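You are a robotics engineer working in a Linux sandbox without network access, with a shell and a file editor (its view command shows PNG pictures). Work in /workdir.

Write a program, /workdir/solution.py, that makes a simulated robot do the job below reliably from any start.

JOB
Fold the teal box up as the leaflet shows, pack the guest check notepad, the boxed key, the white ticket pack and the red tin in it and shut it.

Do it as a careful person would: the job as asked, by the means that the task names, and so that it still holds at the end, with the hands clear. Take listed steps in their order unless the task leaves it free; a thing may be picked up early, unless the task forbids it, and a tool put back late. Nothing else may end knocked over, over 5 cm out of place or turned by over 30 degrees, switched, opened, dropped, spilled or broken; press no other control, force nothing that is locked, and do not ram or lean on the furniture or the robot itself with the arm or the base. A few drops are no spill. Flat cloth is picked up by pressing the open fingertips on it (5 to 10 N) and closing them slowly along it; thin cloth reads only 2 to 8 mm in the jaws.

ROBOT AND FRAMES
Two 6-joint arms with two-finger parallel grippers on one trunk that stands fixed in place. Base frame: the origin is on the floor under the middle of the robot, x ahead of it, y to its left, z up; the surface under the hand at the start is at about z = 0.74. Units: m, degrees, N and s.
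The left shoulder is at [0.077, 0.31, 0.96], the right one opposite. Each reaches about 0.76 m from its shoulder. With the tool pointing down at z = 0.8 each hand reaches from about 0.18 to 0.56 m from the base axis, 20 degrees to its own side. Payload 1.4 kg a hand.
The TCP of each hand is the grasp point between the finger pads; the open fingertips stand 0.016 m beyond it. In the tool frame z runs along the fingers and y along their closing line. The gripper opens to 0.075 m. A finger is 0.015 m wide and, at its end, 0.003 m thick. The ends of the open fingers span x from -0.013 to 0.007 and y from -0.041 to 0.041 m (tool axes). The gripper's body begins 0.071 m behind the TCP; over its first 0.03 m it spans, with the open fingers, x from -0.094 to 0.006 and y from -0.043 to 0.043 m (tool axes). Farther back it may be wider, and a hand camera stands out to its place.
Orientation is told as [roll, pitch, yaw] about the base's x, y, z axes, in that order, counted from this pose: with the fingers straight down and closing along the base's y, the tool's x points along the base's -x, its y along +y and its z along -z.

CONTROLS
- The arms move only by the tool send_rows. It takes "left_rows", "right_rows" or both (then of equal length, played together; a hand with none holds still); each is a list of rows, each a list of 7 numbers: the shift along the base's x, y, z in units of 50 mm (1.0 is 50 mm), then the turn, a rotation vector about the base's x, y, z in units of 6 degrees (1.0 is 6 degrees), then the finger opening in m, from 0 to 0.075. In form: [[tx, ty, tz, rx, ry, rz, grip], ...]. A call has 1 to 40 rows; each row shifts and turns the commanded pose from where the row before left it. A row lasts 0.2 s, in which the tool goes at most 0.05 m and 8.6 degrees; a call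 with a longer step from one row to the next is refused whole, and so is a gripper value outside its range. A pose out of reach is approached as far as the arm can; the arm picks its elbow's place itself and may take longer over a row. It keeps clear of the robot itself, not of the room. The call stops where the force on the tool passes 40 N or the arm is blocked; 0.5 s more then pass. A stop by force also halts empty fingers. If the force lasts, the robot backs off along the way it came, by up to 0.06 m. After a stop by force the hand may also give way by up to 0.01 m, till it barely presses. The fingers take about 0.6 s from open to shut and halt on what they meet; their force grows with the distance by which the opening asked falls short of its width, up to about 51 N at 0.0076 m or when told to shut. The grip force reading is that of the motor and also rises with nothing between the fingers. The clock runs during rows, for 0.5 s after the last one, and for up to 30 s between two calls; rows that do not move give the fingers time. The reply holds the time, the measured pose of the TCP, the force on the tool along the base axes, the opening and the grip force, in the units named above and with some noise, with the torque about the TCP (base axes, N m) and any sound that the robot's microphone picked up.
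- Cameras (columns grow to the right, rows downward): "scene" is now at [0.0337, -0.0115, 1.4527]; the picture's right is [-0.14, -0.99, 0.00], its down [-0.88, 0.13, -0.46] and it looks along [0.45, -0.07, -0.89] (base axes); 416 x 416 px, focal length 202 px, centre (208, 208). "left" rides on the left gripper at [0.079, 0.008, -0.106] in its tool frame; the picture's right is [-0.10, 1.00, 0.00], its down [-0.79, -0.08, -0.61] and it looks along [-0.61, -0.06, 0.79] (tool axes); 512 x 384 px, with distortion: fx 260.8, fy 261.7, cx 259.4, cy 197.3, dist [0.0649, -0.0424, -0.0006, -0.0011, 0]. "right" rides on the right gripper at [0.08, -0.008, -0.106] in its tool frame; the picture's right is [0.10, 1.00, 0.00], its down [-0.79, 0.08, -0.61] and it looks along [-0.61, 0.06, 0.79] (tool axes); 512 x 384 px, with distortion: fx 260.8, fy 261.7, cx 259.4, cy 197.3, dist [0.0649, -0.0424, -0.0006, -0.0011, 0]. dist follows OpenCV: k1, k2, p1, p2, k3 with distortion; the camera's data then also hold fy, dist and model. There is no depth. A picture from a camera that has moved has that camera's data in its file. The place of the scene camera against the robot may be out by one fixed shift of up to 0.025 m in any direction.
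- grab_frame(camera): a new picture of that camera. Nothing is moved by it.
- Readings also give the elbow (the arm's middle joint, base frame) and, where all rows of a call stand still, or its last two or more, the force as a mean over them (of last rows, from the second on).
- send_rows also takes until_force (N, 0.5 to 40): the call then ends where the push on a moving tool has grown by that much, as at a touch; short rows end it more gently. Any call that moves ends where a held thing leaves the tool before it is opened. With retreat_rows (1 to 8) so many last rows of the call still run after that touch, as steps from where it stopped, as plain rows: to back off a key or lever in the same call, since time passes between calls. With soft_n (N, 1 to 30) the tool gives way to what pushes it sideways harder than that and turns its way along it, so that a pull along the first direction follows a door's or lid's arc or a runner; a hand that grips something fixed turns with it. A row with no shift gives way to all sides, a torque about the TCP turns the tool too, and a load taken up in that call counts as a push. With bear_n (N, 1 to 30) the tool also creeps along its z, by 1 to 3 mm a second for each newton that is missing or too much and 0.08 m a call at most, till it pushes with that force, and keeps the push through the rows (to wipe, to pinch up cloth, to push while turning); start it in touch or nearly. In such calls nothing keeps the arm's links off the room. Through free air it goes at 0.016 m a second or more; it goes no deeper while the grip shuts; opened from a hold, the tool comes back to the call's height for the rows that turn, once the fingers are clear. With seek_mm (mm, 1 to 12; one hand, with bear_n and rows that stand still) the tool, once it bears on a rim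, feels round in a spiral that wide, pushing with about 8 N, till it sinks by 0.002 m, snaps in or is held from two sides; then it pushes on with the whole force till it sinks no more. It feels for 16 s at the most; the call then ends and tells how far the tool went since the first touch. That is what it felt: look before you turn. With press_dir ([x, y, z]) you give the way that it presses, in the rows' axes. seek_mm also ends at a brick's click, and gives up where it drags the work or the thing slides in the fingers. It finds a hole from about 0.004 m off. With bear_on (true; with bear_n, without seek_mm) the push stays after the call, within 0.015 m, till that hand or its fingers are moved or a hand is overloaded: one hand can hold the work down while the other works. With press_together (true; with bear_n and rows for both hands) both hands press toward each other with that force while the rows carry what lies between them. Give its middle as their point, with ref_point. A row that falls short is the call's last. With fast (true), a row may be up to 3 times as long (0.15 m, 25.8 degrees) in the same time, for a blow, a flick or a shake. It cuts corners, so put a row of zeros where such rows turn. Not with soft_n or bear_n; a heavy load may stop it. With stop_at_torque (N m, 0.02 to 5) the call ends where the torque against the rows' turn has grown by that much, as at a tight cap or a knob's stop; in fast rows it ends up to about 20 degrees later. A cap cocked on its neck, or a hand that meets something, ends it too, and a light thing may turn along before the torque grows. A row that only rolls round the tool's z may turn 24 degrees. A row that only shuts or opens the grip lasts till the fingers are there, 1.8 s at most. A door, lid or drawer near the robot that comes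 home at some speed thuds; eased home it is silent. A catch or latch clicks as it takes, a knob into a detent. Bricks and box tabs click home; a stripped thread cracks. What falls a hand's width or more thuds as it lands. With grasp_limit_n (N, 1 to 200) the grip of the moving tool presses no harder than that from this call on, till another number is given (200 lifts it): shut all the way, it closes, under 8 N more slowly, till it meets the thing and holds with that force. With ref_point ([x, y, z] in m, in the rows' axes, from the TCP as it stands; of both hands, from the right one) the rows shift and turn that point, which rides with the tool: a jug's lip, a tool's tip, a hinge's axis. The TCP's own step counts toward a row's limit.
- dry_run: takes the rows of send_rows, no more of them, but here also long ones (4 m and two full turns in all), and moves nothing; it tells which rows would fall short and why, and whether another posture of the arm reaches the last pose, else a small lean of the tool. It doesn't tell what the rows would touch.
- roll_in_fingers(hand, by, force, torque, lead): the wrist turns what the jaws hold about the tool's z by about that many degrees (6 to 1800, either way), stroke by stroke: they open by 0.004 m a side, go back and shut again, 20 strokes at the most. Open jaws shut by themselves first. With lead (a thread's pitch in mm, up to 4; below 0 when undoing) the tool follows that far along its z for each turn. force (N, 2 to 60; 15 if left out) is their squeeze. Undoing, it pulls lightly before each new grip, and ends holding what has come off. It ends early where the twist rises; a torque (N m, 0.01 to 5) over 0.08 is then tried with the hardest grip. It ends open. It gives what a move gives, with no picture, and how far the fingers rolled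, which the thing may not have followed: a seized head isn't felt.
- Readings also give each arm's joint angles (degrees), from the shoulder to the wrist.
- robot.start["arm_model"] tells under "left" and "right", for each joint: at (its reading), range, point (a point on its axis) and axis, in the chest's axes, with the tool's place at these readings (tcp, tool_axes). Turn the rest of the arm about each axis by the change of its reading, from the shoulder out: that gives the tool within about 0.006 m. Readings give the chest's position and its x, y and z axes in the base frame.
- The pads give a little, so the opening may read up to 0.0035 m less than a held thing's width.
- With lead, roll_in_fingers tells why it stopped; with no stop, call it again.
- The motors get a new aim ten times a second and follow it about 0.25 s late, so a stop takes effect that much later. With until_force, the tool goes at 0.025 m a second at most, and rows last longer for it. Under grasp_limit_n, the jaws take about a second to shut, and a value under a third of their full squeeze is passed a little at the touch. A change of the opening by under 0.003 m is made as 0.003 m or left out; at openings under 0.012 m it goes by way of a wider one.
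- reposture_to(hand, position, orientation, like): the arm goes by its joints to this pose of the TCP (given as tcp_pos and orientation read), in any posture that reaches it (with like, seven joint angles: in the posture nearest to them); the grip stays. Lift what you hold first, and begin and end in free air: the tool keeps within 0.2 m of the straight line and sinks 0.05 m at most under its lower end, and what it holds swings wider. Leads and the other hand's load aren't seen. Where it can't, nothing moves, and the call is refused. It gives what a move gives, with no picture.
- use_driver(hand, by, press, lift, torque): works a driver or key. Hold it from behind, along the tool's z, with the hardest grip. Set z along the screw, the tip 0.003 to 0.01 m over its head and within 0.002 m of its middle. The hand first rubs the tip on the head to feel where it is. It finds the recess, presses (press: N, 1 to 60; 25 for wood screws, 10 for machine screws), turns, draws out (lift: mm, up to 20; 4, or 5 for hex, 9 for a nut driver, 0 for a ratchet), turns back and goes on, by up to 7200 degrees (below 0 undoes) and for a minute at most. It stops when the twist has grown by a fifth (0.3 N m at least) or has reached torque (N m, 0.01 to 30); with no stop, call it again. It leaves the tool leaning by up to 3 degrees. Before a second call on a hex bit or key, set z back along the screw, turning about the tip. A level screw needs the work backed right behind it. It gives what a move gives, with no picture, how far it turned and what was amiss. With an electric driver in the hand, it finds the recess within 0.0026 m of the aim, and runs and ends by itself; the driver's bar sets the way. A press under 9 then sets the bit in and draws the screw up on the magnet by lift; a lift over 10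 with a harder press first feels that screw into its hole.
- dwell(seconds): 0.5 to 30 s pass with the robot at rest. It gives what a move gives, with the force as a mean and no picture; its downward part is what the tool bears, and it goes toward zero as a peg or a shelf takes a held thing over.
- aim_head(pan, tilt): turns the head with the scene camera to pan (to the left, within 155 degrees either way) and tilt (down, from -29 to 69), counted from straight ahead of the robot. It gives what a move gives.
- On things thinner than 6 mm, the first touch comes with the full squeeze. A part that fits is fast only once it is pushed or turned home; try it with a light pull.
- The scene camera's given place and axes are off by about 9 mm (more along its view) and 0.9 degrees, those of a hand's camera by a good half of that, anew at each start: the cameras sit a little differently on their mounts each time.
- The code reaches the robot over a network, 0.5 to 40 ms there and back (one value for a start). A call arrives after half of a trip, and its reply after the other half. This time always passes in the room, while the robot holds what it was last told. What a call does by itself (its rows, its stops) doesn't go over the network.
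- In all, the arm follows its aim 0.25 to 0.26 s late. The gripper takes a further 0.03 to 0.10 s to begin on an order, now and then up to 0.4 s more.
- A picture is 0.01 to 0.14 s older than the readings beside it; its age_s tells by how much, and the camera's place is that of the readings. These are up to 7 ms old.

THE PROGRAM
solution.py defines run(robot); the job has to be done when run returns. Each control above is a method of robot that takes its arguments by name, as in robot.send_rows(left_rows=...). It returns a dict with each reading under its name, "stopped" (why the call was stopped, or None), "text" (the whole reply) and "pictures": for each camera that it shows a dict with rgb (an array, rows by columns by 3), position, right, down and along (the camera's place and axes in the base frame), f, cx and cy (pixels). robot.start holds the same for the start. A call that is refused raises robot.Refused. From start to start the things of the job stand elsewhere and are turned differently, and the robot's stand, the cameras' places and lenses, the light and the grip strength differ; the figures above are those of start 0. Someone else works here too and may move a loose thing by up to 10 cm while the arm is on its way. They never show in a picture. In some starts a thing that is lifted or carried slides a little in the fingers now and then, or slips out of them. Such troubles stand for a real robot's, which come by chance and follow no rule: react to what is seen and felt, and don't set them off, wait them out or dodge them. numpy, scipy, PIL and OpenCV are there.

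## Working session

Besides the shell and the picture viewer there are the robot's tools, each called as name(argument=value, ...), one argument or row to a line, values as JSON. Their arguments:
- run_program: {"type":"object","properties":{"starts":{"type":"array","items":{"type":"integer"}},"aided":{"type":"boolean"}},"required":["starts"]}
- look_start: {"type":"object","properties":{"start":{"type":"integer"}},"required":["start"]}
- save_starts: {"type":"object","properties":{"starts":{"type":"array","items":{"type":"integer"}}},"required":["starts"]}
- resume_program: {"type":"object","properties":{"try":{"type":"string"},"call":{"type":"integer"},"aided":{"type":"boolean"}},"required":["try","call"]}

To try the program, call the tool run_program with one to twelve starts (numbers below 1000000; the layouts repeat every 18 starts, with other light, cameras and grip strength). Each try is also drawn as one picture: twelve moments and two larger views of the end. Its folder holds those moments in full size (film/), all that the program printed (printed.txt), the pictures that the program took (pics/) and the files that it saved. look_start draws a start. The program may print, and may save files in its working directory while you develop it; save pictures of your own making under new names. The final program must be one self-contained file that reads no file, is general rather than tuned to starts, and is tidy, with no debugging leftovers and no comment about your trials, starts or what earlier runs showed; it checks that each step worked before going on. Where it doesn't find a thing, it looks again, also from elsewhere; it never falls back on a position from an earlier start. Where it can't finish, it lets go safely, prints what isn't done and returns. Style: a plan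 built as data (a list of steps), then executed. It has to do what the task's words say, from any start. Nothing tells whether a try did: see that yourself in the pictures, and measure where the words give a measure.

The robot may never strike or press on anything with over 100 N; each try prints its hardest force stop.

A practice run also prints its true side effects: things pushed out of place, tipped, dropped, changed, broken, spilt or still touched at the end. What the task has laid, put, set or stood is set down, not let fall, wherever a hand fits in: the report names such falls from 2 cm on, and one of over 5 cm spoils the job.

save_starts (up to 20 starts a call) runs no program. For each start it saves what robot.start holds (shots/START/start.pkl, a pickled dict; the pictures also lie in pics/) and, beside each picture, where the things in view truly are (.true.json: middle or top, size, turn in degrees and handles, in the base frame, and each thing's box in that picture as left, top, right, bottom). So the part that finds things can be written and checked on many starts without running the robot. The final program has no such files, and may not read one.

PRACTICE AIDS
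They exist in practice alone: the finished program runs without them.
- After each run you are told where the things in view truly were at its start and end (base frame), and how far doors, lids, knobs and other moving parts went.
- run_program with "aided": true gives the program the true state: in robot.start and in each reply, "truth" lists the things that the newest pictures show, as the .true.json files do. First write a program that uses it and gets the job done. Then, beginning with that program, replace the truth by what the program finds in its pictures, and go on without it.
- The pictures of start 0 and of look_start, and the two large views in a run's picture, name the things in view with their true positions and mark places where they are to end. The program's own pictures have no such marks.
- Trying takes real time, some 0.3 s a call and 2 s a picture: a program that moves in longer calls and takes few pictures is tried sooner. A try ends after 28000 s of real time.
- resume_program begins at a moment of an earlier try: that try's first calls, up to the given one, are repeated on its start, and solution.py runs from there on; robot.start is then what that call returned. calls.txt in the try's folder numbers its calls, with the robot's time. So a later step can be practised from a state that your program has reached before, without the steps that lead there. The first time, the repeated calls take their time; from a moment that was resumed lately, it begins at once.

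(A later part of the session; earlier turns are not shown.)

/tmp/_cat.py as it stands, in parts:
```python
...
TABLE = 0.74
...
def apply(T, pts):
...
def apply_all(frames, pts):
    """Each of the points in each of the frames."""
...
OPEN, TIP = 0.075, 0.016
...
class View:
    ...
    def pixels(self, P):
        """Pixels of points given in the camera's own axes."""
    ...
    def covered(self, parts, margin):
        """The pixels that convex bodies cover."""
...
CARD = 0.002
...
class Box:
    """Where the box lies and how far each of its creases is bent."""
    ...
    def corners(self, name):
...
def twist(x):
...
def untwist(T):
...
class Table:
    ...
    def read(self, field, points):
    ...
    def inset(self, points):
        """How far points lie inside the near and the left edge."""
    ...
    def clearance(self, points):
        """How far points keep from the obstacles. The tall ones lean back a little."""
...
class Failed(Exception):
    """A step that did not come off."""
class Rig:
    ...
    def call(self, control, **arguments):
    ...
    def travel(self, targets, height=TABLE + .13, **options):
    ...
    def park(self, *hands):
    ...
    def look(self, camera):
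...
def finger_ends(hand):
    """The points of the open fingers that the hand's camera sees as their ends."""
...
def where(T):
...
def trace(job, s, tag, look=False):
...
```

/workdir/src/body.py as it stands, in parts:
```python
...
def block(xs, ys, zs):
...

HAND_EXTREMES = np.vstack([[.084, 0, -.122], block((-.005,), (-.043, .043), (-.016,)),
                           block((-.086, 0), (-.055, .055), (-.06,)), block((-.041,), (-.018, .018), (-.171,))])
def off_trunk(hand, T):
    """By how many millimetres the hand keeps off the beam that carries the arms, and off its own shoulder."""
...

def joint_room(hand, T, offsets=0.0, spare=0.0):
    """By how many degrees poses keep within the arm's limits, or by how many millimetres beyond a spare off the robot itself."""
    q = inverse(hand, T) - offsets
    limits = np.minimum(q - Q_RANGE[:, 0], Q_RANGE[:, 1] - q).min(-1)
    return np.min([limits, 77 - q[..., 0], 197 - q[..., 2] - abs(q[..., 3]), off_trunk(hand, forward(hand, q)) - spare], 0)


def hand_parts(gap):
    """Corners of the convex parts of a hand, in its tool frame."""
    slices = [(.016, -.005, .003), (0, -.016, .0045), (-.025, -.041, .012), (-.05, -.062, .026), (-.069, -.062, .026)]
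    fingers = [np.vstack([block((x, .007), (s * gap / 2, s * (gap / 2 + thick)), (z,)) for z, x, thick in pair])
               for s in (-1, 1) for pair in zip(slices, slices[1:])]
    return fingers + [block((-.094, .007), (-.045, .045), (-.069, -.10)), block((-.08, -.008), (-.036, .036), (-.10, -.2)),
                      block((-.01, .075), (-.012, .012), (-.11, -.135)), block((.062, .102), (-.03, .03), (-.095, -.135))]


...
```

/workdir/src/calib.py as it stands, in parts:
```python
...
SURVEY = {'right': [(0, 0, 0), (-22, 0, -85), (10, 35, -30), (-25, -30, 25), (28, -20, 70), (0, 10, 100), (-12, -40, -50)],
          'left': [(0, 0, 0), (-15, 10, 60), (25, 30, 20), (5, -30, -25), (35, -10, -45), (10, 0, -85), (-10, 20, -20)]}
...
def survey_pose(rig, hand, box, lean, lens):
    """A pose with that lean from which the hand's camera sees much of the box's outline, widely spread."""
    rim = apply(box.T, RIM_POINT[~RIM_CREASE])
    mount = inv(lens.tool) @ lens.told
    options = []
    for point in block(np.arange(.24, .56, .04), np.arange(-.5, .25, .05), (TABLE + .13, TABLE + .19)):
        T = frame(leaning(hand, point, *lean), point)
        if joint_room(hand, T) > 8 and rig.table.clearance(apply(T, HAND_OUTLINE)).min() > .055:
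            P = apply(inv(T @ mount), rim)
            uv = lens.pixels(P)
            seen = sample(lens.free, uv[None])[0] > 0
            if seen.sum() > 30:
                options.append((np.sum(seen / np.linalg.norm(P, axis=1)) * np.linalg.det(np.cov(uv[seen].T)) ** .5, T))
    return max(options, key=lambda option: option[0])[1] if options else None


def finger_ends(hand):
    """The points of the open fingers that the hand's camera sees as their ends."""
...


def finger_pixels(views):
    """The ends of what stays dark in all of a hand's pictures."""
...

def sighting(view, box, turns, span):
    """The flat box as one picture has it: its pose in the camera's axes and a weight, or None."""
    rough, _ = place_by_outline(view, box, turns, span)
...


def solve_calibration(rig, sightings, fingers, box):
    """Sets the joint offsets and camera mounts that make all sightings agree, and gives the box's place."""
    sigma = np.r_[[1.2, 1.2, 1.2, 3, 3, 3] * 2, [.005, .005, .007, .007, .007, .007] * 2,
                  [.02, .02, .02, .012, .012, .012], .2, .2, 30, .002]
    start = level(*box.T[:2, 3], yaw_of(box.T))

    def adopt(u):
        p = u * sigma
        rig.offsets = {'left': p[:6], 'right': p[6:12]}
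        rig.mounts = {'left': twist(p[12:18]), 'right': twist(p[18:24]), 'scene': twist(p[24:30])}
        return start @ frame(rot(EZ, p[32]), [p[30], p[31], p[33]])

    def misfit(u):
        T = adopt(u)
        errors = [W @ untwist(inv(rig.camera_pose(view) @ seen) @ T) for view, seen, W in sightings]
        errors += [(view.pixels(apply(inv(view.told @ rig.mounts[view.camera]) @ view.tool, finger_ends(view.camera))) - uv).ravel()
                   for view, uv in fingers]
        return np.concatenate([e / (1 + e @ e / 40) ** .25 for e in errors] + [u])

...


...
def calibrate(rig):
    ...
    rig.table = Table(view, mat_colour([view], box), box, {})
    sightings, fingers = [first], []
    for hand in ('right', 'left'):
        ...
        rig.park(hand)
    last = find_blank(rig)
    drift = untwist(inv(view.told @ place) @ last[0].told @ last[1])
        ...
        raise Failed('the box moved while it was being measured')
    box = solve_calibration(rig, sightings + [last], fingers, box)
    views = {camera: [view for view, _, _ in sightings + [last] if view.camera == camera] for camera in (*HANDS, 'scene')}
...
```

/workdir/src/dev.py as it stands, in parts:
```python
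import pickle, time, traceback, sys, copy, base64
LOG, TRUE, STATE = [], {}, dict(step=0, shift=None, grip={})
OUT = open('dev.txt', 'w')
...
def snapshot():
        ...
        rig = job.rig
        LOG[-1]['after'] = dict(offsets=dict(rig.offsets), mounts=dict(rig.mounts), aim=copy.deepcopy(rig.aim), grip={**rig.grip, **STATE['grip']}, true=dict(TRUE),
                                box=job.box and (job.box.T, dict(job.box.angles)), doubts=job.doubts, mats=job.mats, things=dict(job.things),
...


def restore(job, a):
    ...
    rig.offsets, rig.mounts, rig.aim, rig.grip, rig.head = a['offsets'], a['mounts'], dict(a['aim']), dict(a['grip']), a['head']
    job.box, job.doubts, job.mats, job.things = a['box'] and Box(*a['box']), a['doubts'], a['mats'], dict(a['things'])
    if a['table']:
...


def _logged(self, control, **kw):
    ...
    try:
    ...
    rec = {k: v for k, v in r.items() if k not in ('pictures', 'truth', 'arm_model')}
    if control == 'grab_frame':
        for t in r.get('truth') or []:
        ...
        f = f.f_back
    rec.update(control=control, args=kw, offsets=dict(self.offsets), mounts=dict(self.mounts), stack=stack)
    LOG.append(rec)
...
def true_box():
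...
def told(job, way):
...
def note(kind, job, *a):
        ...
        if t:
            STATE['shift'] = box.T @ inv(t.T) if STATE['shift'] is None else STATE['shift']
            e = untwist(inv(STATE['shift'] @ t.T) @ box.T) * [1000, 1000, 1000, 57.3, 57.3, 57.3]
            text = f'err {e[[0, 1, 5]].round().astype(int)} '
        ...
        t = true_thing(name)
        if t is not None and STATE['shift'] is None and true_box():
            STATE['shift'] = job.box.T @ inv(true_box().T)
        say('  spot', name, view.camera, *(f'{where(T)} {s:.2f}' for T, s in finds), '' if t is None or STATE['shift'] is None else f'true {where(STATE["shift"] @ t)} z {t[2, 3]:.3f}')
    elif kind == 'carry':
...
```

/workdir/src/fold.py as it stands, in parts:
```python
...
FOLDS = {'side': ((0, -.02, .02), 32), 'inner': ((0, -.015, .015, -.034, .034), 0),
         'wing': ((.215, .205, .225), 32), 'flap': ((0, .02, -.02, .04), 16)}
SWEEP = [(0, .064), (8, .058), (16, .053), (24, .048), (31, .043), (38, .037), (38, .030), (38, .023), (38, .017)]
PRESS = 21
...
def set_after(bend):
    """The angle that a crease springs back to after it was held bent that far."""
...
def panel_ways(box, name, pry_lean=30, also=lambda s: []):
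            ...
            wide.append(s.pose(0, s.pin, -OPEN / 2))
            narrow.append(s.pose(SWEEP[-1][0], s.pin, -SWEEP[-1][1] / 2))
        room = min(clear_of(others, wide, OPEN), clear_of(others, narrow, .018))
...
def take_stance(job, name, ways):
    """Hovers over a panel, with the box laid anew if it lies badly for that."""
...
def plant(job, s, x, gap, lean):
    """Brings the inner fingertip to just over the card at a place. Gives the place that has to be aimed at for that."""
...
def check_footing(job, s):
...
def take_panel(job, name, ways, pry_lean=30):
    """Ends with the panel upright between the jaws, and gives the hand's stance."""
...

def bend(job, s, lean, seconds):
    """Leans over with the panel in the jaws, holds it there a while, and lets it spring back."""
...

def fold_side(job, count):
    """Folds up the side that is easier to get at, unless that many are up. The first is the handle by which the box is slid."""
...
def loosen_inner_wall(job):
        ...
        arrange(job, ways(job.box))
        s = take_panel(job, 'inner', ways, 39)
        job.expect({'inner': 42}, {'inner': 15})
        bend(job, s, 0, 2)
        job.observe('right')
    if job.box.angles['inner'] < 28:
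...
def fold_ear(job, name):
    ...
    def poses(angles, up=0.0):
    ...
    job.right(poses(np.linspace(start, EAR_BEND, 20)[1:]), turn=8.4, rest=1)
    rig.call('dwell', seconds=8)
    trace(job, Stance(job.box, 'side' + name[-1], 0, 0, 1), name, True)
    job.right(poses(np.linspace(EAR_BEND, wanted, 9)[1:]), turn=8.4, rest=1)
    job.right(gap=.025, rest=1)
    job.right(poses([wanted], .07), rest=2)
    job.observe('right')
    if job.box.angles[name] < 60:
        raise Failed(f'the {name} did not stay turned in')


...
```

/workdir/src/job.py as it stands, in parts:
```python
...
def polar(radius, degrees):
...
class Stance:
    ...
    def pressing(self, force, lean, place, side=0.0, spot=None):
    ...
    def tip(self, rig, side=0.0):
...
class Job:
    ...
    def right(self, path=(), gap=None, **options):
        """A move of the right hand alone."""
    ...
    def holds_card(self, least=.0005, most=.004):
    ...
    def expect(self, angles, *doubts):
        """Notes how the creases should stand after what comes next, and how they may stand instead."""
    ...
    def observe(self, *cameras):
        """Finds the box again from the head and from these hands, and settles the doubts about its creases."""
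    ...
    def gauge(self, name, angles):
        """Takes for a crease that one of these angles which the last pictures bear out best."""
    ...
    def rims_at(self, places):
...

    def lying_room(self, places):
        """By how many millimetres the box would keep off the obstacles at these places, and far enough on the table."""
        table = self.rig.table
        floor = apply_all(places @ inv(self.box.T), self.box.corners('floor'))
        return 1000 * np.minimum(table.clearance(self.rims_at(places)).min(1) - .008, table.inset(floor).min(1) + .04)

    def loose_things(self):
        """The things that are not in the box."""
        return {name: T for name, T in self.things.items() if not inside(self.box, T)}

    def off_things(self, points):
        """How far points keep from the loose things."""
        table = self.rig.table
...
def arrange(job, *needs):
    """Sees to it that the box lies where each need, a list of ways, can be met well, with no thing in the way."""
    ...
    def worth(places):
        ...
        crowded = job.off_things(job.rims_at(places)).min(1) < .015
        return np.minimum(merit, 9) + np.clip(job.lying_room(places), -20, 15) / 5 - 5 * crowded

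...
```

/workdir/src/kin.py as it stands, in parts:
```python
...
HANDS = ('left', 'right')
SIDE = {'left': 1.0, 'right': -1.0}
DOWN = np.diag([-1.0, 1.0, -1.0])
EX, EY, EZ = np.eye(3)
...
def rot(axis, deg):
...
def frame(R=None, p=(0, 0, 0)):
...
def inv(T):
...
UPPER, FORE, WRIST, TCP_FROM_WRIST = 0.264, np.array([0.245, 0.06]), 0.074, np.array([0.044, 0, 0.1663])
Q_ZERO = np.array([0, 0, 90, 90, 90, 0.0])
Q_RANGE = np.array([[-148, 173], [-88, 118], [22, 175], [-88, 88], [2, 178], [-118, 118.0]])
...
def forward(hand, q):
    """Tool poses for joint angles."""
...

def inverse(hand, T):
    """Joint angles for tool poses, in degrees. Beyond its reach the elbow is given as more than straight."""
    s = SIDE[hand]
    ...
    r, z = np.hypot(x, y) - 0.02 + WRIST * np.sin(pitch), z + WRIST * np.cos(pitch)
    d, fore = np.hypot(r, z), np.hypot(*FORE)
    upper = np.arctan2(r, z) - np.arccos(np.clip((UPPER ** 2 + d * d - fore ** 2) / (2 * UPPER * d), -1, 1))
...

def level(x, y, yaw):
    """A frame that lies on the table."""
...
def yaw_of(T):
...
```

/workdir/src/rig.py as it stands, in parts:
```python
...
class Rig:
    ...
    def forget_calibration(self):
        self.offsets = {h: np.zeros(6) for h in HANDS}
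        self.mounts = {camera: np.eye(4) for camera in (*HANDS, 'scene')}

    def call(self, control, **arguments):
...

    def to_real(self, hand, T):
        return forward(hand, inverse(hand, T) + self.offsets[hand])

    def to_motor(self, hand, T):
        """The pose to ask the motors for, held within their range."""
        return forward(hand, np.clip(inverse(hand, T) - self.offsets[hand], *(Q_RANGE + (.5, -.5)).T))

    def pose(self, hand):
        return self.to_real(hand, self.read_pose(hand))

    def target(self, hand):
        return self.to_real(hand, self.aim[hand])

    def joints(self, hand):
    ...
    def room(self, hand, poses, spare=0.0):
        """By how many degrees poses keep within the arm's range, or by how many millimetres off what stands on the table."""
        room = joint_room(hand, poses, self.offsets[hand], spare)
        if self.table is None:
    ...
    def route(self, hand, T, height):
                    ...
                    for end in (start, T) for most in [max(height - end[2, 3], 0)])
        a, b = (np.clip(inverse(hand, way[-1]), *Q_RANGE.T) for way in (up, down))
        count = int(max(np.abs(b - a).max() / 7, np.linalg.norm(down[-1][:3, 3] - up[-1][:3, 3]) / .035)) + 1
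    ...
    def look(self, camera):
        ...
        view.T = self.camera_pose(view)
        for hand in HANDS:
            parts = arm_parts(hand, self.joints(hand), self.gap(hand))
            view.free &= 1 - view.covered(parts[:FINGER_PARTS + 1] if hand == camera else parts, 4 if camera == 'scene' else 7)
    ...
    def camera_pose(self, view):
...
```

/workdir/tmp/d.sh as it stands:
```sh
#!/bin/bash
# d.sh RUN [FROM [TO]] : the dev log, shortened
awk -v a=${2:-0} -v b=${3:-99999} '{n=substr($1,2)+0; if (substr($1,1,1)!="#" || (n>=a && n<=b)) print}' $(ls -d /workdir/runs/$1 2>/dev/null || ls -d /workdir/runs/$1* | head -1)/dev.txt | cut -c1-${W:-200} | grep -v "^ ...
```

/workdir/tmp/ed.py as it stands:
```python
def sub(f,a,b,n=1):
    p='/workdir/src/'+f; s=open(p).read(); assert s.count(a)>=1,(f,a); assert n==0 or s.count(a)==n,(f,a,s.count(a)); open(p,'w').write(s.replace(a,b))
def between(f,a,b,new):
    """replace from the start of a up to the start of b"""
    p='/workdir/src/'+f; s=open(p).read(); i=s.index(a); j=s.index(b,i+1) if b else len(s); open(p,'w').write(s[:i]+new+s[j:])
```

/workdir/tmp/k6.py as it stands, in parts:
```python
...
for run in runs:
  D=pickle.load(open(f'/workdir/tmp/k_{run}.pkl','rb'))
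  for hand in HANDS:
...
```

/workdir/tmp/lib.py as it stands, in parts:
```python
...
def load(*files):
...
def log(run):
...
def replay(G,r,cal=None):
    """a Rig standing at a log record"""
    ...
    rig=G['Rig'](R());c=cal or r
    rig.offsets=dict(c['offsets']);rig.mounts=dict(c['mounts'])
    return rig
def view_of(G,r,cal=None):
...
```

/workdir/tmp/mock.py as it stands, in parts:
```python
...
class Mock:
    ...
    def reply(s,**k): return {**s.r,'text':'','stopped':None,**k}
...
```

```bash
cd /workdir; python3 - <<'E'
import sys; sys.path.insert(0,'tmp')
from ed import *
# kinematics
sub('kin.py','''def inverse(hand, T):
    """Joint angles for tool poses, in degrees. Beyond its reach the elbow is given as more than straight."""''','''def inverse(hand, T, reach=np.inf):
    """Joint angles for tool poses, in degrees, with the wrist drawn in to a reach from the shoulder.
    Beyond what the arm spans the elbow is given as more than straight."""''')
sub('kin.py','d, fore = np.hypot(r, z), np.hypot(*FORE)','d, fore = np.minimum(np.hypot(r, z), reach), np.hypot(*FORE)')
sub('kin.py','''def level(x, y, yaw):''','''def sag(q):
    """By how many degrees the arm's weight bends its joints beyond what the motors read."""
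    upper, _, pitch = np.moveaxis(np.radians(np.cumsum((q - Q_ZERO)[..., 1:4], -1)), -1, 0)
    return np.multiply.outer(np.sin(upper), [0, .84, 0, 0, 0, 0]) - np.multiply.outer(np.sin(pitch), [0, 0, 0, 1.1, 0, 0]) + [0, -.9, .5, 0, 0, 0]


def level(x, y, yaw):''')
sub('kin.py','''Q_ZERO = np.array''','''REACH = .5145
Q_ZERO = np.array''')
between('body.py','def joint_room','def hand_parts','''def joint_room(hand, q, spare):
    """By how many degrees joint angles keep within the arm's limits, or by how many millimetres beyond a spare off the robot itself."""
    limits = np.minimum(q - Q_RANGE[:, 0], Q_RANGE[:, 1] - q).min(-1)
    return np.min([limits, 77 - q[..., 0], 197 - q[..., 2] - abs(q[..., 3]), off_trunk(hand, forward(hand, q)) - spare], 0)


''')
sub('body.py','''HAND_EXTREMES =''','''BEAM = block((-.1, .175), (-.45, .45), (.79, .887))
HAND_EXTREMES =''')
# rig
sub('rig.py','''        self.offsets = {h: np.zeros(6) for h in HANDS}
''','''        self.offsets = {h: np.zeros(6) for h in HANDS}
        self.bases = {h: np.eye(4) for h in HANDS}
''')
between('rig.py','    def to_real','    def pose(','''    def to_real(self, hand, T):
        q = inverse(hand, T)
        return self.bases[hand] @ forward(hand, q + sag(q) + self.offsets[hand])

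    def motor_angles(self, hand, poses, reach=np.inf):
        q = inverse(hand, inv(self.bases[hand]) @ poses, reach) - self.offsets[hand]
        return q - sag(q)

    def to_motor(self, hand, T):
        """The pose to ask the motors for, held within their range."""
        return forward(hand, np.clip(self.motor_angles(hand, T, REACH), *(Q_RANGE + (.5, -.5)).T))

''')
sub('rig.py','room = joint_room(hand, poses, self.offsets[hand], spare)','room = joint_room(hand, self.motor_angles(hand, poses), spare)')
sub('rig.py','a, b = (np.clip(inverse(hand, way[-1]), *Q_RANGE.T) for way in (up, down))','a, b = (np.clip(inverse(hand, way[-1], REACH), *Q_RANGE.T) for way in (up, down))')
sub('rig.py','''        for hand in HANDS:
            parts = arm_parts''','''        view.free &= 1 - view.covered([BEAM], 3)
        for hand in HANDS:
            parts = arm_parts''')
sub('calib.py','if joint_room(hand, T) > 8 and','if rig.room(hand, T) > 8 and')
between('calib.py','def solve_calibration','    def misfit','''def solve_calibration(rig, sightings, fingers, box):
    """Sets the joint offsets, arm bases and camera mounts that make all sightings agree, and gives the box's place.
    Whatever its joints are off by, an arm in its home posture has the fingertips about where they are read."""
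    arm = [.7, .35, .3, 3, 2, 3, .0015, .0015, .002, .004, .004, .006, .007, .007, .007]
    sigma = np.r_[arm, arm, [.02, .02, .02, .012, .012, .012], .2, .2, 30, .002]
    start = level(*box.T[:2, 3], yaw_of(box.T))

    def adopt(u):
        left, right, scene, (x, y, yaw, z) = np.split(u * sigma, (15, 30, 36))
        for hand, p in zip(HANDS, (left, right)):
            home = frame(DOWN, [.35, .3 * SIDE[hand], 1])
            rig.offsets[hand], rig.mounts[hand] = p[:6], twist(p[9:])
            rig.bases[hand] = frame(None, p[6:9] + (home - forward(hand, inverse(hand, home) + p[:6]))[:3, 3])
        rig.mounts['scene'] = twist(scene)
        return start @ frame(rot(EZ, yaw), [x, y, z])

''')
# dev
sub('dev.py',"dict(offsets=dict(rig.offsets), mounts","dict(bases=dict(rig.bases), offsets=dict(rig.offsets), mounts")
sub('dev.py',"    job.box, job.doubts, job.mats, job.things = a['box']","    rig.bases = a.get('bases', rig.bases)\n    job.box, job.doubts, job.mats, job.things = a['box']")
sub('dev.py',"rec.update(control=control, args=kw, offsets","rec.update(control=control, args=kw, bases=dict(self.bases), offsets")
sub('dev.py',"STATE['shift'] = box.T @ inv(t.T) if STATE['shift'] is None else STATE['shift']\n            e =","e =")
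sub('dev.py',"""        if t is not None and STATE['shift'] is None and true_box():
            STATE['shift'] = job.box.T @ inv(true_box().T)
""","")
sub('dev.py',"dict(step=0, shift=None,","dict(step=0, shift=np.eye(4),")
s=open('tmp/lib.py').read().replace("rig.offsets=dict(c['offsets']);","rig.offsets=dict(c['offsets']);rig.bases=dict(c.get('bases',rig.bases));"); open('tmp/lib.py','w').write(s)
E
cat > tmp/k9.py <<'E'
from lib2 import *
import pickle,types
# the program's calibration redone offline; errors of all views against the truth
for run in sys.argv[1:]:
    L=log(run); D=pickle.load(open(f'/workdir/tmp/k_{run}.pkl','rb')); V=[v for v in D['views'] if v['share']>.6]
    rig=replay(G,L[3]); rig.forget_calibration()
    ns=lambda v:types.SimpleNamespace(tool=v['tool'],told=v['told'],camera=v['cam'])
    S=[(ns(v),v['seen'],np.linalg.cholesky(np.linalg.inv(np.linalg.inv(v['info']+np.eye(6))+np.diag(np.r_[[.001]*3,[.0035]*3]**2))).T) for v in V if v['calib']]
    F=[]
    for h in HANDS:
        vs=[view_of(G,r) for r in L[:40] if r['control']=='grab_frame' and r['args']['camera']==h]; F.append((vs[0],finger_pixels(vs)))
    for fingers in (F,):
        box=solve_calibration(rig,S,fingers,Box(S[0][0].told@S[0][1])); K=np.array([1000,1000,1000,57,57,57])
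        print(run,'box',(untwist(inv(V[0]['true'])@box.T)*K).round(1),end=' ')
        for c in ('scene','right'):
            E=[untwist(inv(v['true'])@rig.camera_pose(ns(v))@v['seen'])*K for v in V if v['cam']==c and not v['calib']]
            print(c,np.percentile(np.abs(E),80,axis=0)[[0,1,2,5]].round(1),end=' ')
        print((rig.mounts['right'][:3,3]*1000).round(1),rig.offsets['right'].round(1))
E
cd tmp; python3 k9.py 068_start23 068_start20 068_start25 068_start27 068_start30 068_start33
```

```text
068_start23 box [ 1.3 -0.6  1.1  0.   0.   0.3] scene [2.8 1.9 3.4 0.6] right [4.3 2.5 4.7 0.5] [ 4.2 -0.4  0.6] [-0.1 -0.5  0.4  6.8  0.7 -4.7]
068_start20 box [-1.3  1.4  1.5  0.   0.  -0.4] scene [2.5 1.4 4.  0.8] right [1.7 1.5 3.2 0.5] [-4.1  4.  -4.7] [-0.5 -0.4  0.3 -2.5 -1.8  2.1]
068_start25 box [-0.4  0.3  1.4  0.   0.  -0. ] scene [1.7 5.  5.6 0.5] right [2.2 1.6 2.9 0.4] [  2.1   3.6 -11. ] [ 0.5 -0.5 -0.1 -1.7  0.7 -1.2]
068_start27 box [-2.7  0.5  1.5  0.   0.  -0.2] scene [3.6 1.5 4.1 0.8] right [2.7 2.5 2.8 0.5] [ 3.1  2.9 -6.3] [ 0.1 -0.2 -0.1  0.2  0.1  3.1]
068_start30 box [-1.6  0.5  1.5  0.   0.  -0.6] scene [2.4 1.8 3.6 0.5] right [3.  2.6 3.3 0.5] [-2.9  0.5  2.7] [ 0.2 -0.5  0.2  0.4  0.8 -1.1]
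068_start33 box [-1.5  0.1  1.   0.   0.  -0.3] scene [2.5 1.  3.5 0.9] right [1.9 1.6 1.9 0.5] [ 1.9 -1.4 -1.6] [ 0.4 -0.5  0.  -2.2  2.  -4.5]
```

```bash
cd /workdir/tmp; cat > k9.py <<'E'
from lib2 import *
import pickle,types
K=np.array([1000,1000,1000,57,57,57])
for run in sys.argv[1:]:
    L=log(run); D=pickle.load(open(f'/workdir/tmp/k_{run}.pkl','rb')); V=[v for v in D['views'] if v['share']>.6]
    rig=replay(G,L[3]); rig.forget_calibration()
    ns=lambda v:types.SimpleNamespace(tool=v['tool'],told=v['told'],camera=v['cam'])
    mk=lambda v:(ns(v),v['seen'],np.linalg.cholesky(np.linalg.inv(np.linalg.inv(v['info']+np.eye(6))+np.diag(np.r_[[.001]*3,[.0035]*3]**2))).T)
    S=[mk(v) for v in V if v['calib']]
    F=[]
    for h in HANDS:
        vs=[view_of(G,r) for r in L[:40] if r['control']=='grab_frame' and r['args']['camera']==h]; F.append((vs[0],finger_pixels(vs)))
    for fingers in (F,[]):
        box=solve_calibration(rig,S,fingers,Box(S[0][0].told@S[0][1]))
        print(run[4:],'box',((box.T-V[0]['true'])[:3,3]*1000).round(1),end=' ')
        for cal in (True,False):
            E=np.array([(rig.camera_pose(ns(v))@v['seen']-v['true'])[:3,3]*1000 for v in V if v['cam']=='right' and v['calib']==cal])
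            print(np.median(E,axis=0).round(1),(1.5*np.median(abs(E-np.median(E,axis=0)),axis=0)).round(1),end=' ')
        print((rig.mounts['right'][:3,3]*1000).round(1),rig.offsets['right'].round(1))
E
python3 k9.py 068_start23 068_start20 068_start25 068_start27 068_start30 068_start33
```

```text
start23 box [-1.4  0.3  1.1] [-1.   0.1  1.4] [0.7 2.1 0.9] [2.3 1.3 4.2] [1.7 2.8 1.1] [ 4.2 -0.4  0.6] [-0.1 -0.5  0.4  6.8  0.7 -4.7]
start23 box [-1.7 -0.  -0.1] [-1.8 -0.4  0.1] [0.5 1.2 0.9] [1.5 1.  2.2] [1.7 1.7 1. ] [ 2.9 -2.5  1.7] [-0.1 -0.4  0.3  6.8  0.7 -4.4]
start20 box [-1.8  0.8  1.5] [-2.   0.7  1.3] [0.6 1.4 1.3] [-1.  0.  2.] [0.8 1.1 1.9] [-4.1  4.  -4.7] [-0.5 -0.4  0.3 -2.5 -1.8  2.1]
start20 box [-2.2  1.   0.6] [-2.2  1.3  0.3] [0.6 0.5 1.1] [-1.3  0.3  0.6] [0.6 1.  1.7] [-4.3  1.8 -4. ] [-0.5 -0.3  0.  -2.4 -1.8  2.3]
start25 box [-0.4  0.3  1.4] [-0.3  0.4  1.2] [0.8 0.9 0.7] [0.5 0.6 1.3] [1.6 1.1 1.5] [  2.1   3.6 -11. ] [ 0.5 -0.5 -0.1 -1.7  0.7 -1.2]
start25 box [-0.2 -0.1  1.1] [-0.2  0.2  1.2] [0.7 0.8 0.5] [0.5 0.  1. ] [1.1 1.  1.6] [  0.2   3.6 -10.8] [ 0.4 -0.4 -0.  -1.8  0.7 -1. ]
start27 box [-2.4 -1.3  1.5] [-2.3 -1.1  1.5] [0.5 0.6 1.1] [-1.2 -1.3  1.5] [2.  1.3 1.5] [ 3.1  2.9 -6.3] [ 0.1 -0.2 -0.1  0.2  0.1  3.1]
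start27 box [-2.5 -1.6  0.7] [-2.4 -1.3  0.7] [0.7 0.5 0.4] [-1.7 -1.7  0.3] [0.8 0.9 1.3] [ 1.1  1.9 -5.8] [ 0.  -0.2 -0.1  0.1  0.1  3.3]
start30 box [-1.5  0.7  1.5] [-1.3  0.6  1.6] [0.5 1.1 0.5] [-2.   1.7  1.9] [0.9 1.  1.2] [-2.9  0.5  2.7] [ 0.2 -0.5  0.2  0.4  0.8 -1.1]
start30 box [-2.2  0.6  0.8] [-2.4  0.7  0.8] [0.4 0.4 0.4] [-2.4  1.4  0.9] [0.8 0.9 1.1] [-3.4 -1.4  3. ] [ 0.1 -0.3  0.1  0.4  0.9 -1.1]
start33 box [-1.4  0.6  1. ] [-1.4  0.5  0.9] [0.5 0.7 0.3] [-1.5  0.5  0.5] [0.7 0.7 1.2] [ 1.9 -1.4 -1.6] [ 0.4 -0.5  0.  -2.2  2.  -4.5]
start33 box [-1.6  0.4  0.1] [-1.7  0.6  0. ] [0.4 0.8 0.2] [-1.4  0.3 -0.6] [0.6 0.7 1.1] [ 0.7 -2.1 -1.2] [ 0.5 -0.5 -0.  -2.3  2.  -4.3]
```

```bash
cd /workdir/tmp; cat > k10.py <<'E'
from lib2 import *
import pickle,types
for run in sys.argv[1:]:
    L=log(run); D=pickle.load(open(f'/workdir/tmp/k_{run}.pkl','rb')); V=[v for v in D['views'] if v['share']>.6]
    rig=replay(G,L[3]); rig.forget_calibration()
    ns=lambda v:types.SimpleNamespace(tool=v['tool'],told=v['told'],camera=v['cam'])
    mk=lambda v:(ns(v),v['seen'],np.linalg.cholesky(np.linalg.inv(np.linalg.inv(v['info']+np.eye(6))+np.diag(np.r_[[.001]*3,[.0035]*3]**2))).T)
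    S=[mk(v) for v in V if v['calib']]
    F=[]
    for h in HANDS:
        vs=[view_of(G,r) for r in L[:40] if r['control']=='grab_frame' and r['args']['camera']==h]; F.append((vs[0],finger_pixels(vs)))
    box=solve_calibration(rig,S,[],Box(S[0][0].told@S[0][1]))
    print(run,*[(view.pixels(apply(inv(view.told @ rig.mounts[view.camera]) @ view.tool, finger_ends(view.camera))) - uv).ravel().round(1) for view,uv in F])
E
python3 k10.py 068_start23 068_start20 068_start25 068_start27 068_start30 068_start33
```

```text
068_start23 [0.5 4.  1.9 4.2] [0.8 3.8 3.2 5.1]
068_start20 [-1.3  4.2 -1.   3.2] [-0.1  4.6  0.5  5. ]
068_start25 [-1.6  1.4 -0.4  1.2] [ 2.8 -0.3  3.7 -0. ]
068_start27 [-1.1  5.2 -0.2  3.6] [3.1 1.8 4.3 2.1]
068_start30 [-0.9  3.2 -0.6  3.3] [1.4 4.9 1.  3.9]
068_start33 [-0.5  5.   0.6  5. ] [1.9 1.8 2.8 1.3]
```

```bash
cd /workdir; python3 - <<'E'
import sys; sys.path.insert(0,'tmp')
from ed import *
between('calib.py','def finger_ends','def sighting','')
sub('calib.py','def solve_calibration(rig, sightings, fingers, box)','def solve_calibration(rig, sightings, box)')
between('calib.py','        errors += [(view.pixels','        return np.concatenate([e /','')
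between('calib.py','    sightings, fingers = [first], []','    last = find_blank','''    sightings = [first]
    for hand in ('right', 'left'):
        lens = rig.look(hand)
        for lean in SURVEY[hand]:
            T = survey_pose(rig, hand, box, lean, lens)
            if T is not None:
                rig.travel({hand: T}, rest=2)
                seen = sighting(rig.look(hand), box, range(-12, 13, 3), .06)
                if seen is not None:
                    sightings.append(seen)
                    box = solve_calibration(rig, sightings, box)
        rig.park(hand)
''')
sub('calib.py','solve_calibration(rig, sightings + [last], fingers, box)','solve_calibration(rig, sightings + [last], box)')

# beam
between('job.py','    def lying_room','    def loose_things','''    def lying_room(self, places):
        """By how many millimetres the box would keep off the obstacles at these places, and far enough on the table."""
        table = self.rig.table
        floor = apply_all(places @ inv(self.box.T), self.box.corners('floor'))
        return 1000 * np.min([table.clearance(self.rims_at(places)).min(1) - .008, table.inset(floor).min(1) + .04, self.off_beam(places)], 0)

    def off_beam(self, places):
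        """How far what stands up of the box would keep from the beam that carries the arms."""
        rims = self.rims_at(places)
        return np.where(rims[..., 2] > TABLE + .025, rims[..., 0] - BEAM[:, 0].max() - .015, 1).min(1)

''')
sub('job.py',"np.clip(job.lying_room(places), -20, 15) / 5 - 5 * crowded","np.clip(job.lying_room(places), -20, 15) / 5 - 5 * crowded - 50 * (job.off_beam(places) < -.01)")

# folding
between('fold.py','def bend(job','def fold_side','''def bend(job, s, lean, seconds, result):
    """Leans over with the panel in the jaws, holds it there a while, and lets it spring back to the result."""
    x, radius = s.tip(job.rig)
    s.K = s.K @ frame(None, [x, 0, 0])
    job.expect({s.name: result}, {s.name: result - 25}, {s.name: 15})
    job.right([s.pressing(6, tilt, polar(radius, 90 + tilt)) for tilt in np.linspace(0, lean, 6)[1:]], rest=2)
    job.rig.call('dwell', seconds=seconds)
    if job.holds_card() and s.lean(job.rig) > lean - 8:
        job.expect({})
    trace(job, s, 'held', True)
    job.right([s.pose(tilt, polar(radius, 90 + tilt)) for tilt in np.linspace(lean, 0, 5)[1:]])
    job.right([s.pose(0, polar(radius, angle)) for angle in (86, 80)], .03, rest=1)
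    job.right([s.pose(0, (.01, .08))], rest=2)


def overbend(job, s):
    """One fingertip pins the card down while the other sweeps the panel over, so far that it springs back to square.
    Tells whether the panel was felt to come to its stop."""
    rig, (leans, gaps) = job.rig, zip(*SWEEP)
    job.right([s.pose(0, (-.03, up), -OPEN / 2) for up in (.07, .028)], OPEN, step=.025)
    pin = np.array([plant(job, s, s.pin[0], OPEN, 0), CARD / 2])
    job.right([s.pressing(force, 0, pin, -OPEN / 2) for force in (3, 18)], step=.02, rest=1)
    trace(job, s, 'pinned')
    check_footing(job, s)
    path = [s.pressing(PRESS, lean, pin, -gap / 2) for lean, gap in SWEEP]
    job.right(path, gaps, turn=8.4, rest=1, grasp_limit_n=200)
    for gap in SQUEEZE:
        job.right([s.pressing(PRESS, leans[-1], pin, -SQUEEZE[-2] / 2)], gap, rest=1)
        stopped = rig.reply['right_grip_force'] > 1.8
        if stopped:
            break
    rig.call('dwell', seconds=10)
    trace(job, s, 'swept', True)
    job.right(path[::-1], gaps[::-1], turn=8.4)
    job.right([s.pose(0, pin + (0, up), -gaps[0] / 2) for up in (0, .01, .09)], step=.025, rest=2)
    return stopped


def fold_panel(job, name):
    """Folds up a side, a wing or the flap."""
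    def ways(box):
        return panel_ways(box, name)

    _, lean = FOLDS[name.rstrip('+-')]
    bent = set_after(90 + lean)
    wanted = 90 if lean > 20 else bent
    if job.box.angles[name] > wanted - 12 and not job.doubts:
        return
    arrange(job, ways(job.box))
    job.rig.park('left')
    if job.box.angles[name] < 50:
        bend(job, take_panel(job, name, ways), lean, 8 if wanted == bent else 1, bent)
    for attempt, short in enumerate((10, 10, 12, 16)):
        s = take_stance(job, name, ways)
        if attempt:
            job.gauge(name, np.arange(56, 91, 2))
        if job.box.angles[name] >= wanted - short:
            return
        if job.box.angles[name] < 50:
            break
        job.expect({name: 78})
        if overbend(job, s):
            job.expect({name: 85})
    raise Failed(f'the {name} did not stay up')


''')
sub('fold.py',"(38, .037), (38, .030), (38, .023), (38, .017)]","(38, .037)]\nSQUEEZE = (.031, .026, .021, .017, .013)")
sub('fold.py',"s.pose(SWEEP[-1][0], s.pin, -SWEEP[-1][1] / 2)","s.pose(SWEEP[-1][0], s.pin, -SQUEEZE[-2] / 2)")
sub('fold.py','''        s = take_panel(job, 'inner', ways, 39)
        job.expect({'inner': 42}, {'inner': 15})
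        bend(job, s, 0, 2)
''','''        bend(job, take_panel(job, 'inner', ways, 39), 0, 2, 44)
''')
sub('fold.py','''    rig.call('dwell', seconds=8)
    trace(job, Stance''','''    rig.call('dwell', seconds=8)
    if not job.holds_card():
        raise Failed(f'the {name} slipped out of the fingers')
    job.expect({})
    trace(job, Stance''')
sub('fold.py','''    job.right(poses([wanted], .07), rest=2)
    job.observe('right')
    if job.box.angles[name] < 60:
        raise Failed(f'the {name} did not stay turned in')
''','''    job.right(poses([wanted], .07))
''')
E
python3 tmp/undefined.py; ./build.sh ""
```

```text
undefined set()
unused ['run', 'run'] twice {'overbend', 'run', 'main'}
```

```bash
cd /workdir; W=190 tmp/d.sh 068_start25 400 445; echo ...; W=190 tmp/d.sh 068_start25 800 1100
```

```text
#403    inner pry | 2 -8 63 8 20 | 4 -8 63 9 21 | 12 -7 60 7 17 | 23 -1 35 0 10 [-1  4 30 17] lean 23.0 gap 34.6 0.0 F [ 2  1 10] 0.14  (0.463,-0.342,47)
#404  choose the inner right inner along -0.034 slant 0 flip 1 cost 1.0 room 6 merit 0.9
#407   see right (0.467,-0.347,47) shares [0.66]  err [-1 -6  0] 
#410    inner planted [-13   1  61   0] lean -1.0 gap 74.4 0.1 F [-1  0 16] 0.11 
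#416    inner pry | 2 -8 64 8 18 | 4 -9 64 8 16 | 11 -5 50 0 15 | 22 -2 30 0 11 [-2  3 26 15] lean 22.3 gap 30.4 0.1 F [ 2  1 11] 0.38  (0.468,-0.348,47)
#417  choose the inner right inner along -0.034 slant 0 flip 1 cost 1.0 room 6 merit -0.3
#420   see right (0.468,-0.349,47) shares [0.7]  err [0 0 0] 
#423    inner planted [-13   2  61   0] lean -1.3 gap 74.6 0.2 F [-3 -1 16] -0.59 
#430    inner pry | 2 -10 68 9 19 | 3 -10 68 8 17 | 13 -3 58 5 15 | 24 1 51 8 12 | 39 2 48 6 8 [ 2  7 39 37] lean 39.3 gap 47.8 6.3 F [ 1 -1  8] 0.27 top:10 inner:32 side-:57 (0.467,-0.347,4
#431 FAILED the fingers did not get hold of the inner
#435   see (0.466,-0.347,47) shares [0.79, 0.71] [170, 146] err [-3 -1 -1] top:0>-0/10 inner:13>7/32 side-:80>72/65
#435  arrange loosen_inner_wall (0.466,-0.347,47) worth 2.5 best 12.0 (0.410,-0.340,45) gain 9.1
#435  slide right side- along 0.000 slant 0 flip -1 cost 0.0 room 99 (0.466,-0.347,47) -> (0.410,-0.340,45)
#438   see right (0.469,-0.347,47) shares [0.65, 0.63] [153, 151] err [ 0 -3  0] inner:13>9/9 side-:80>77/65
...
#801    front tipping [-24  76 -19  78] lean 17.2 gap 5.7 58.1 F [1 1 0] 0.13 back:12 lid:4 wing-:91 back ear+:84 (0.417,-0.369,42)
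#803    front tipping [-56 114 -52 117] lean 36.3 gap 5.7 57.8 F [2 2 1] 0.29 lid:4 wing-:91 back ear+:85 (0.410,-0.360,42)
#805    front tipping [-98 138 -95 143] lean 55.3 gap 5.7 57.7 F [ 1 -1  1] 0.11 back:53 wing-:91 (0.399,-0.346,42)
#807    front tipping [-144  151 -142  156] lean 74.0 gap 5.7 58.0 F [0 0 0] 0.07 back:69 wing-:91 (0.389,-0.327,42)
#809    front tipped [-144  150 -143  156] lean 74.0 gap 5.7 58.0 F [ 0 -1  0] 0.10 back:70 wing-:91 (0.389,-0.327,42)
#811    front back [ 1 38  6 38] lean 0.5 gap 5.7 57.9 F [-1 -1  0] -0.06 wing-:91 back ear+:86 (0.427,-0.377,42)
#814    front heel 0 [-1 36 14 36] lean -0.0 gap 14.8 0.1 F [0 0 0] 0.01 wing-:91 back ear+:86 (0.428,-0.377,42)
#816    front heel 0 [-1 27 14 27] lean 0.1 gap 14.8 0.1 F [-1  0  1] 0.01 wing-:91 back ear+:86 (0.428,-0.377,42)
#820    front heel 8 [ 3 25 10 25] lean 0.4 gap 6.5 6.7 F [1 1 9] 0.04 wing-:91 back ear+:86 (0.429,-0.379,42)
#822    front heel 15 [ 3 24  9 24] lean 0.1 gap 6.5 6.8 F [-1 -2 16] -0.08 wing-:91 back ear+:86 (0.429,-0.379,42)
#824    front heel 28 [ 1 21  8 21] lean -0.5 gap 6.5 7.2 F [ 1 -1 24] -0.15 wing-:91 back ear+:86 (0.429,-0.379,42)
#826    front heel 30 [-1 22  5 21] lean -0.8 gap 6.5 6.8 F [ 3  1 22] -0.14 wing-:91 back ear+:86 (0.429,-0.379,42)
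#831   see right (0.426,-0.371,42) shares [0.58, 0.47] [147, 88] err [2 2 0] back:27>25/26 wing-:80>80/91
#831 STEP 12 lay the box ready for packing t=1306
#831  arrange lay_ready (0.426,-0.371,42) worth -0.6 best 12.0 (0.410,-0.360,25) gain 12.2
#831  slide right side- along 0.000 slant 0 flip -1 cost 0.0 room 99 (0.426,-0.371,42) -> (0.410,-0.360,25)
#834   see right (0.428,-0.374,42) shares [0.56]  err [ 1 -1  0] wing-:80>80/91
#842   see right (0.410,-0.357,27) shares [0.46]  err [1 0 1] wing-:80>80/91
#842  arrange lay_ready (0.410,-0.357,27) worth 11.5 best 12.0 (0.410,-0.360,25) gain 0.4
#842 STEP 13 pack the guest check notepad t=1325
#844   spot guest check notepad scene (0.532,0.199,66) 1.26 (0.377,-0.444,124) -0.27 true (0.529,0.201,-114) z 0.740
#845   see (0.409,-0.356,28) shares [0.58]  err [ 0 -1  1] wing-:80>80/91
#845  carry guest check notepad left 0 cost 0.0 room 99 merit 32.7 (0.532,0.199,66) -> (0.445,-0.010,30)
#847   spot guest check notepad left (0.526,0.199,66) 1.11 (0.407,-0.412,-8) 0.25 true (0.529,0.201,-114) z 0.740
#857   spot guest check notepad left (0.442,-0.009,30) 1.50 (0.431,-0.353,48) 0.51 true (0.445,-0.007,-150) z 0.740
#857  carry guest check notepad right 10 cost 2.0 room 99 merit 10.0 (0.442,-0.009,30) -> (0.393,-0.327,28)
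#860   spot guest check notepad right (0.448,-0.004,30) 1.47 (0.407,-0.412,-8) 0.25 true (0.445,-0.007,-150) z 0.740
#870   spot guest check notepad right (0.460,-0.191,40) 0.29 (0.397,-0.326,28) 1.66 true (0.396,-0.327,-152) z 0.742
#870 STEP 14 pack the boxed key t=1379
#872   spot boxed key scene (0.453,0.101,24) 1.63 (0.362,-0.452,100) -0.57 true (0.455,0.101,22) z 0.740
#873   see (0.408,-0.334,41) shares [0.67]  err [ 1 -1  1] wing-:80>80/91
#873  carry boxed key right 30 cost 6.0 room 99 merit 6.0 (0.453,0.101,24) -> (0.424,-0.353,41)
#875   spot boxed key right (0.459,0.104,22) 1.40 (0.397,-0.336,-8) 0.25 true (0.455,0.101,22) z 0.740
#885   spot boxed key right (0.405,-0.420,76) 0.20 (0.450,-0.337,44) 1.11 true (0.432,-0.351,40) z 0.754
#885  choose the boxed key right  cost -1.9 room -0 merit -98.1
#885 FAILED no hand gets at the boxed key
#889   see (0.415,-0.333,42) shares [0.61]  err [ 0 -1  0] wing-:80>80/91
#890   spot boxed key scene (0.598,0.199,2) 0.42 (0.435,-0.348,36) 1.09 true (0.433,-0.350,37) z 0.753
#891   see (0.416,-0.333,42) shares [0.6]  err [ 0 -1  0] wing-:80>80/91
#891 STEP 15 pack the white ticket pack t=1413
#892   spot white ticket pack scene (0.715,0.153,6) 1.66 (0.359,-0.335,120) 1.09 true (0.710,0.150,-173) z 0.740
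#893   see (0.416,-0.334,42) shares [0.57]  err [ 0 -1  0] wing-:80>80/91
#893  choose the white ticket pack left  cost 0.4 room 12 merit 11.1
#895   spot white ticket pack left (0.742,0.127,72) 0.38 (0.405,-0.341,-8) 0.25 true (0.710,0.150,-173) z 0.740
#897   spot white ticket pack scene (0.715,0.153,6) 1.66 (0.359,-0.335,122) 1.10 true (0.710,0.150,-173) z 0.740
#897  choose the white ticket pack left  cost 0.4 room 12 merit 11.1
#899   spot white ticket pack left (0.747,0.124,72) 0.38 (0.405,-0.341,-8) 0.25 true (0.710,0.150,-173) z 0.740
#906   spot white ticket pack scene (0.573,0.070,4) 1.63 (0.357,-0.334,122) 1.06 true (0.568,0.069,-173) z 0.740
#906  carry white ticket pack left 30 cost 6.0 room 99 merit 33.0 (0.573,0.070,4) -> (0.395,0.065,-60)
#908   spot white ticket pack left (0.567,0.068,8) 0.84 (0.405,-0.341,-8) 0.25 true (0.568,0.069,-173) z 0.740
#918   spot white ticket pack left (0.394,0.066,120) 1.25 (0.374,-0.314,80) 0.56 true (0.395,0.070,120) z 0.740
#918  carry white ticket pack right 0 cost 0.0 room 99 merit 12.0 (0.394,0.066,120) -> (0.432,-0.353,-138)
#921   spot white ticket pack right (0.398,0.069,120) 1.30 (0.377,-0.311,122) 0.57 true (0.395,0.070,120) z 0.740
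#931   spot white ticket pack right (0.458,-0.381,0) 0.33 (0.441,-0.374,40) 1.19 true (0.444,-0.374,-137) z 0.758
#931  carry white ticket pack right 0 cost 0.0 room 99 merit 12.0 (0.441,-0.374,40) -> (0.432,-0.353,42)
#933   spot white ticket pack right (0.528,-0.371,38) 0.41 (0.434,-0.385,46) 0.87 true (0.444,-0.374,-137) z 0.758
#940   spot white ticket pack scene (0.453,-0.385,34) 0.71 (0.435,-0.365,34) 1.45 true (0.443,-0.371,-139) z 0.752
#940 STEP 16 pack the red tin t=1519
#941   spot red tin scene (0.594,0.164,-8) 1.17 (0.467,-0.307,-8) 0.31 true (0.596,0.165,-17) z 0.740
#942   see (0.414,-0.333,44) shares [0.57]  err [ 0 -1  2] wing-:80>80/91
#942  carry red tin left 30 cost 6.0 room 99 merit 33.0 (0.594,0.164,-8) -> (0.420,0.040,-120)
#944   spot red tin left (0.591,0.164,-8) 1.40 (0.412,-0.272,-8) 0.25 true (0.596,0.165,-17) z 0.740
#954   spot red tin left (0.422,0.041,-8) 1.44 (0.400,-0.260,-8) 0.52 true (0.422,0.039,-129) z 0.740
#954  carry red tin right 0 cost 0.0 room 99 merit 11.1 (0.422,0.041,-8) -> (0.391,-0.309,134)
#957   spot red tin right (0.422,0.040,-8) 1.67 (0.412,-0.272,-8) 0.25 true (0.422,0.039,-129) z 0.740
#968   spot red tin right (0.361,-0.414,-8) 0.29 (0.397,-0.309,-8) 1.30 true (0.394,-0.310,12) z 0.758
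#968 STEP 17 shut the lid t=1579
#968  choose the lid right front along 0.000 slant 15 flip -1 cost 3.0 room 99 merit -2.5
#971    front pushed [-41 116  34 123] lean 5.2 gap 74.9 0.1 F [-1 -1  1] 0.06 back:23 lid:-3 wing-:90 back ear+:85 (0.414,-0.333,42)
#971  choose the back wall left  cost 0.0 room 99 merit 8.2
#975    front tuck [-41 114  12 115] lean 0.4 gap 53.0 0.0 F [-1  0  0] -0.01 back:13 lid:-3 wing-:90 back ear+:85 (0.473,-0.330,71)
#977    front tuck [-44 113   9 105] lean -9.1 gap 53.0 0.1 F [ 0  0 -1] 0.04 back:13 lid:-3 wing-:90 back ear+:85 (0.473,-0.330,71)
#979    front tuck [-47 111   0  94] lean -19.6 gap 50.2 0.0 F [-1 -1 -1] 0.02 back:13 lid:-3 wing-:90 back ear+:85 (0.473,-0.330,71)
#981    front tuck [-50 109 -15  93] lean -25.2 gap 39.0 0.1 F [-1  0  1] 0.00 back:13 lid:-3 wing-:90 back ear+:85 (0.474,-0.330,71)
#983    front tuck [-53 105 -23  90] lean -26.5 gap 33.0 0.0 F [1 0 0] -0.01 back:13 lid:-3 wing-:90 back ear+:85 (0.474,-0.330,71)
#985    front tuck [-45  91 -17  74] lean -30.0 gap 33.0 0.0 F [-1  0  0] 0.02 back:13 lid:-3 wing-:90 back ear+:85 (0.474,-0.330,71)
#987    front tuck [-44  74 -15  58] lean -28.6 gap 33.0 0.0 F [1 0 0] 0.01 back:13 lid:-3 wing-:90 back ear+:85 (0.474,-0.330,71)
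#989    front tuck [-43  76   4  69] lean -8.0 gap 48.1 0.0 F [1 0 0] 0.02 back:13 lid:-3 wing-:90 back ear+:85 (0.474,-0.330,71)
#991    front tuck [-44  76  21  87] lean 9.9 gap 65.8 0.1 F [0 1 0] -0.01 back:13 lid:-3 wing-:90 back ear+:85 (0.474,-0.330,71)
#994    front lowered [-42  59  23  73] lean 12.1 gap 65.8 0.1 F [ 0 -1  0] -0.02 back:13 lid:-3 wing-:90 back ear+:85 (0.474,-0.330,71)
#1000   see right (0.384,-0.297,64) shares [0.16, 0.09, 0.29, 0.2] [-15, -38, 8, -16] err [ 2 95 -7] back:84>84/13 lid:60>62/-3 flap:61>29/61 wing-:80>81/90
#1000   see right (0.332,-0.281,75) shares [0.32, 0.31, 0.34, 0.38] [18, 24, 17, 18] err [  0 150   4] back:84>84/13 lid:60>59/-3 flap:61>63/61 wing-:80>80/90
#1000 FAILED the box does not look as it should
#1004   see (0.412,-0.304,71) shares [0.43, 0.39, 0.43, 0.36] [38, 17, 42, 23] err [ 4 66  0] back:84>87/13 lid:60>59/-3 flap:61>60/61 wing-:80>80/90
#1004  choose the lid right front along 0.000 slant 32 flip 1 cost 6.4 room 99 merit -106.8
#1004 FAILED no hand gets at the lid
#1005   see (0.423,-0.308,71) shares [0.51, 0.35, 0.36, 0.38] [49, 17, 33, 24] err [ 5 56  0] back:84>87/13 lid:60>64/-3 flap:61>63/61 wing-:80>80/90
#1005  choose the lid right front along 0.000 slant 32 flip 1 cost 6.4 room 99 merit -110.0
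#1005 FAILED no hand gets at the lid
#1006   see (0.429,-0.310,71) shares [0.54, 0.32, 0.41, 0.48] [53, 19, 37, 26] err [ 4 49  0] back:84>89/13 lid:60>65/-3 flap:61>65/61 wing-:80>80/90
#1006  choose the lid right front along 0.000 slant 32 flip 1 cost 6.4 room 99 merit -112.8
#1006 FAILED no hand gets at the lid
#1006 STOPPED no hand gets at the lid
#1006 END t=1663 None
```

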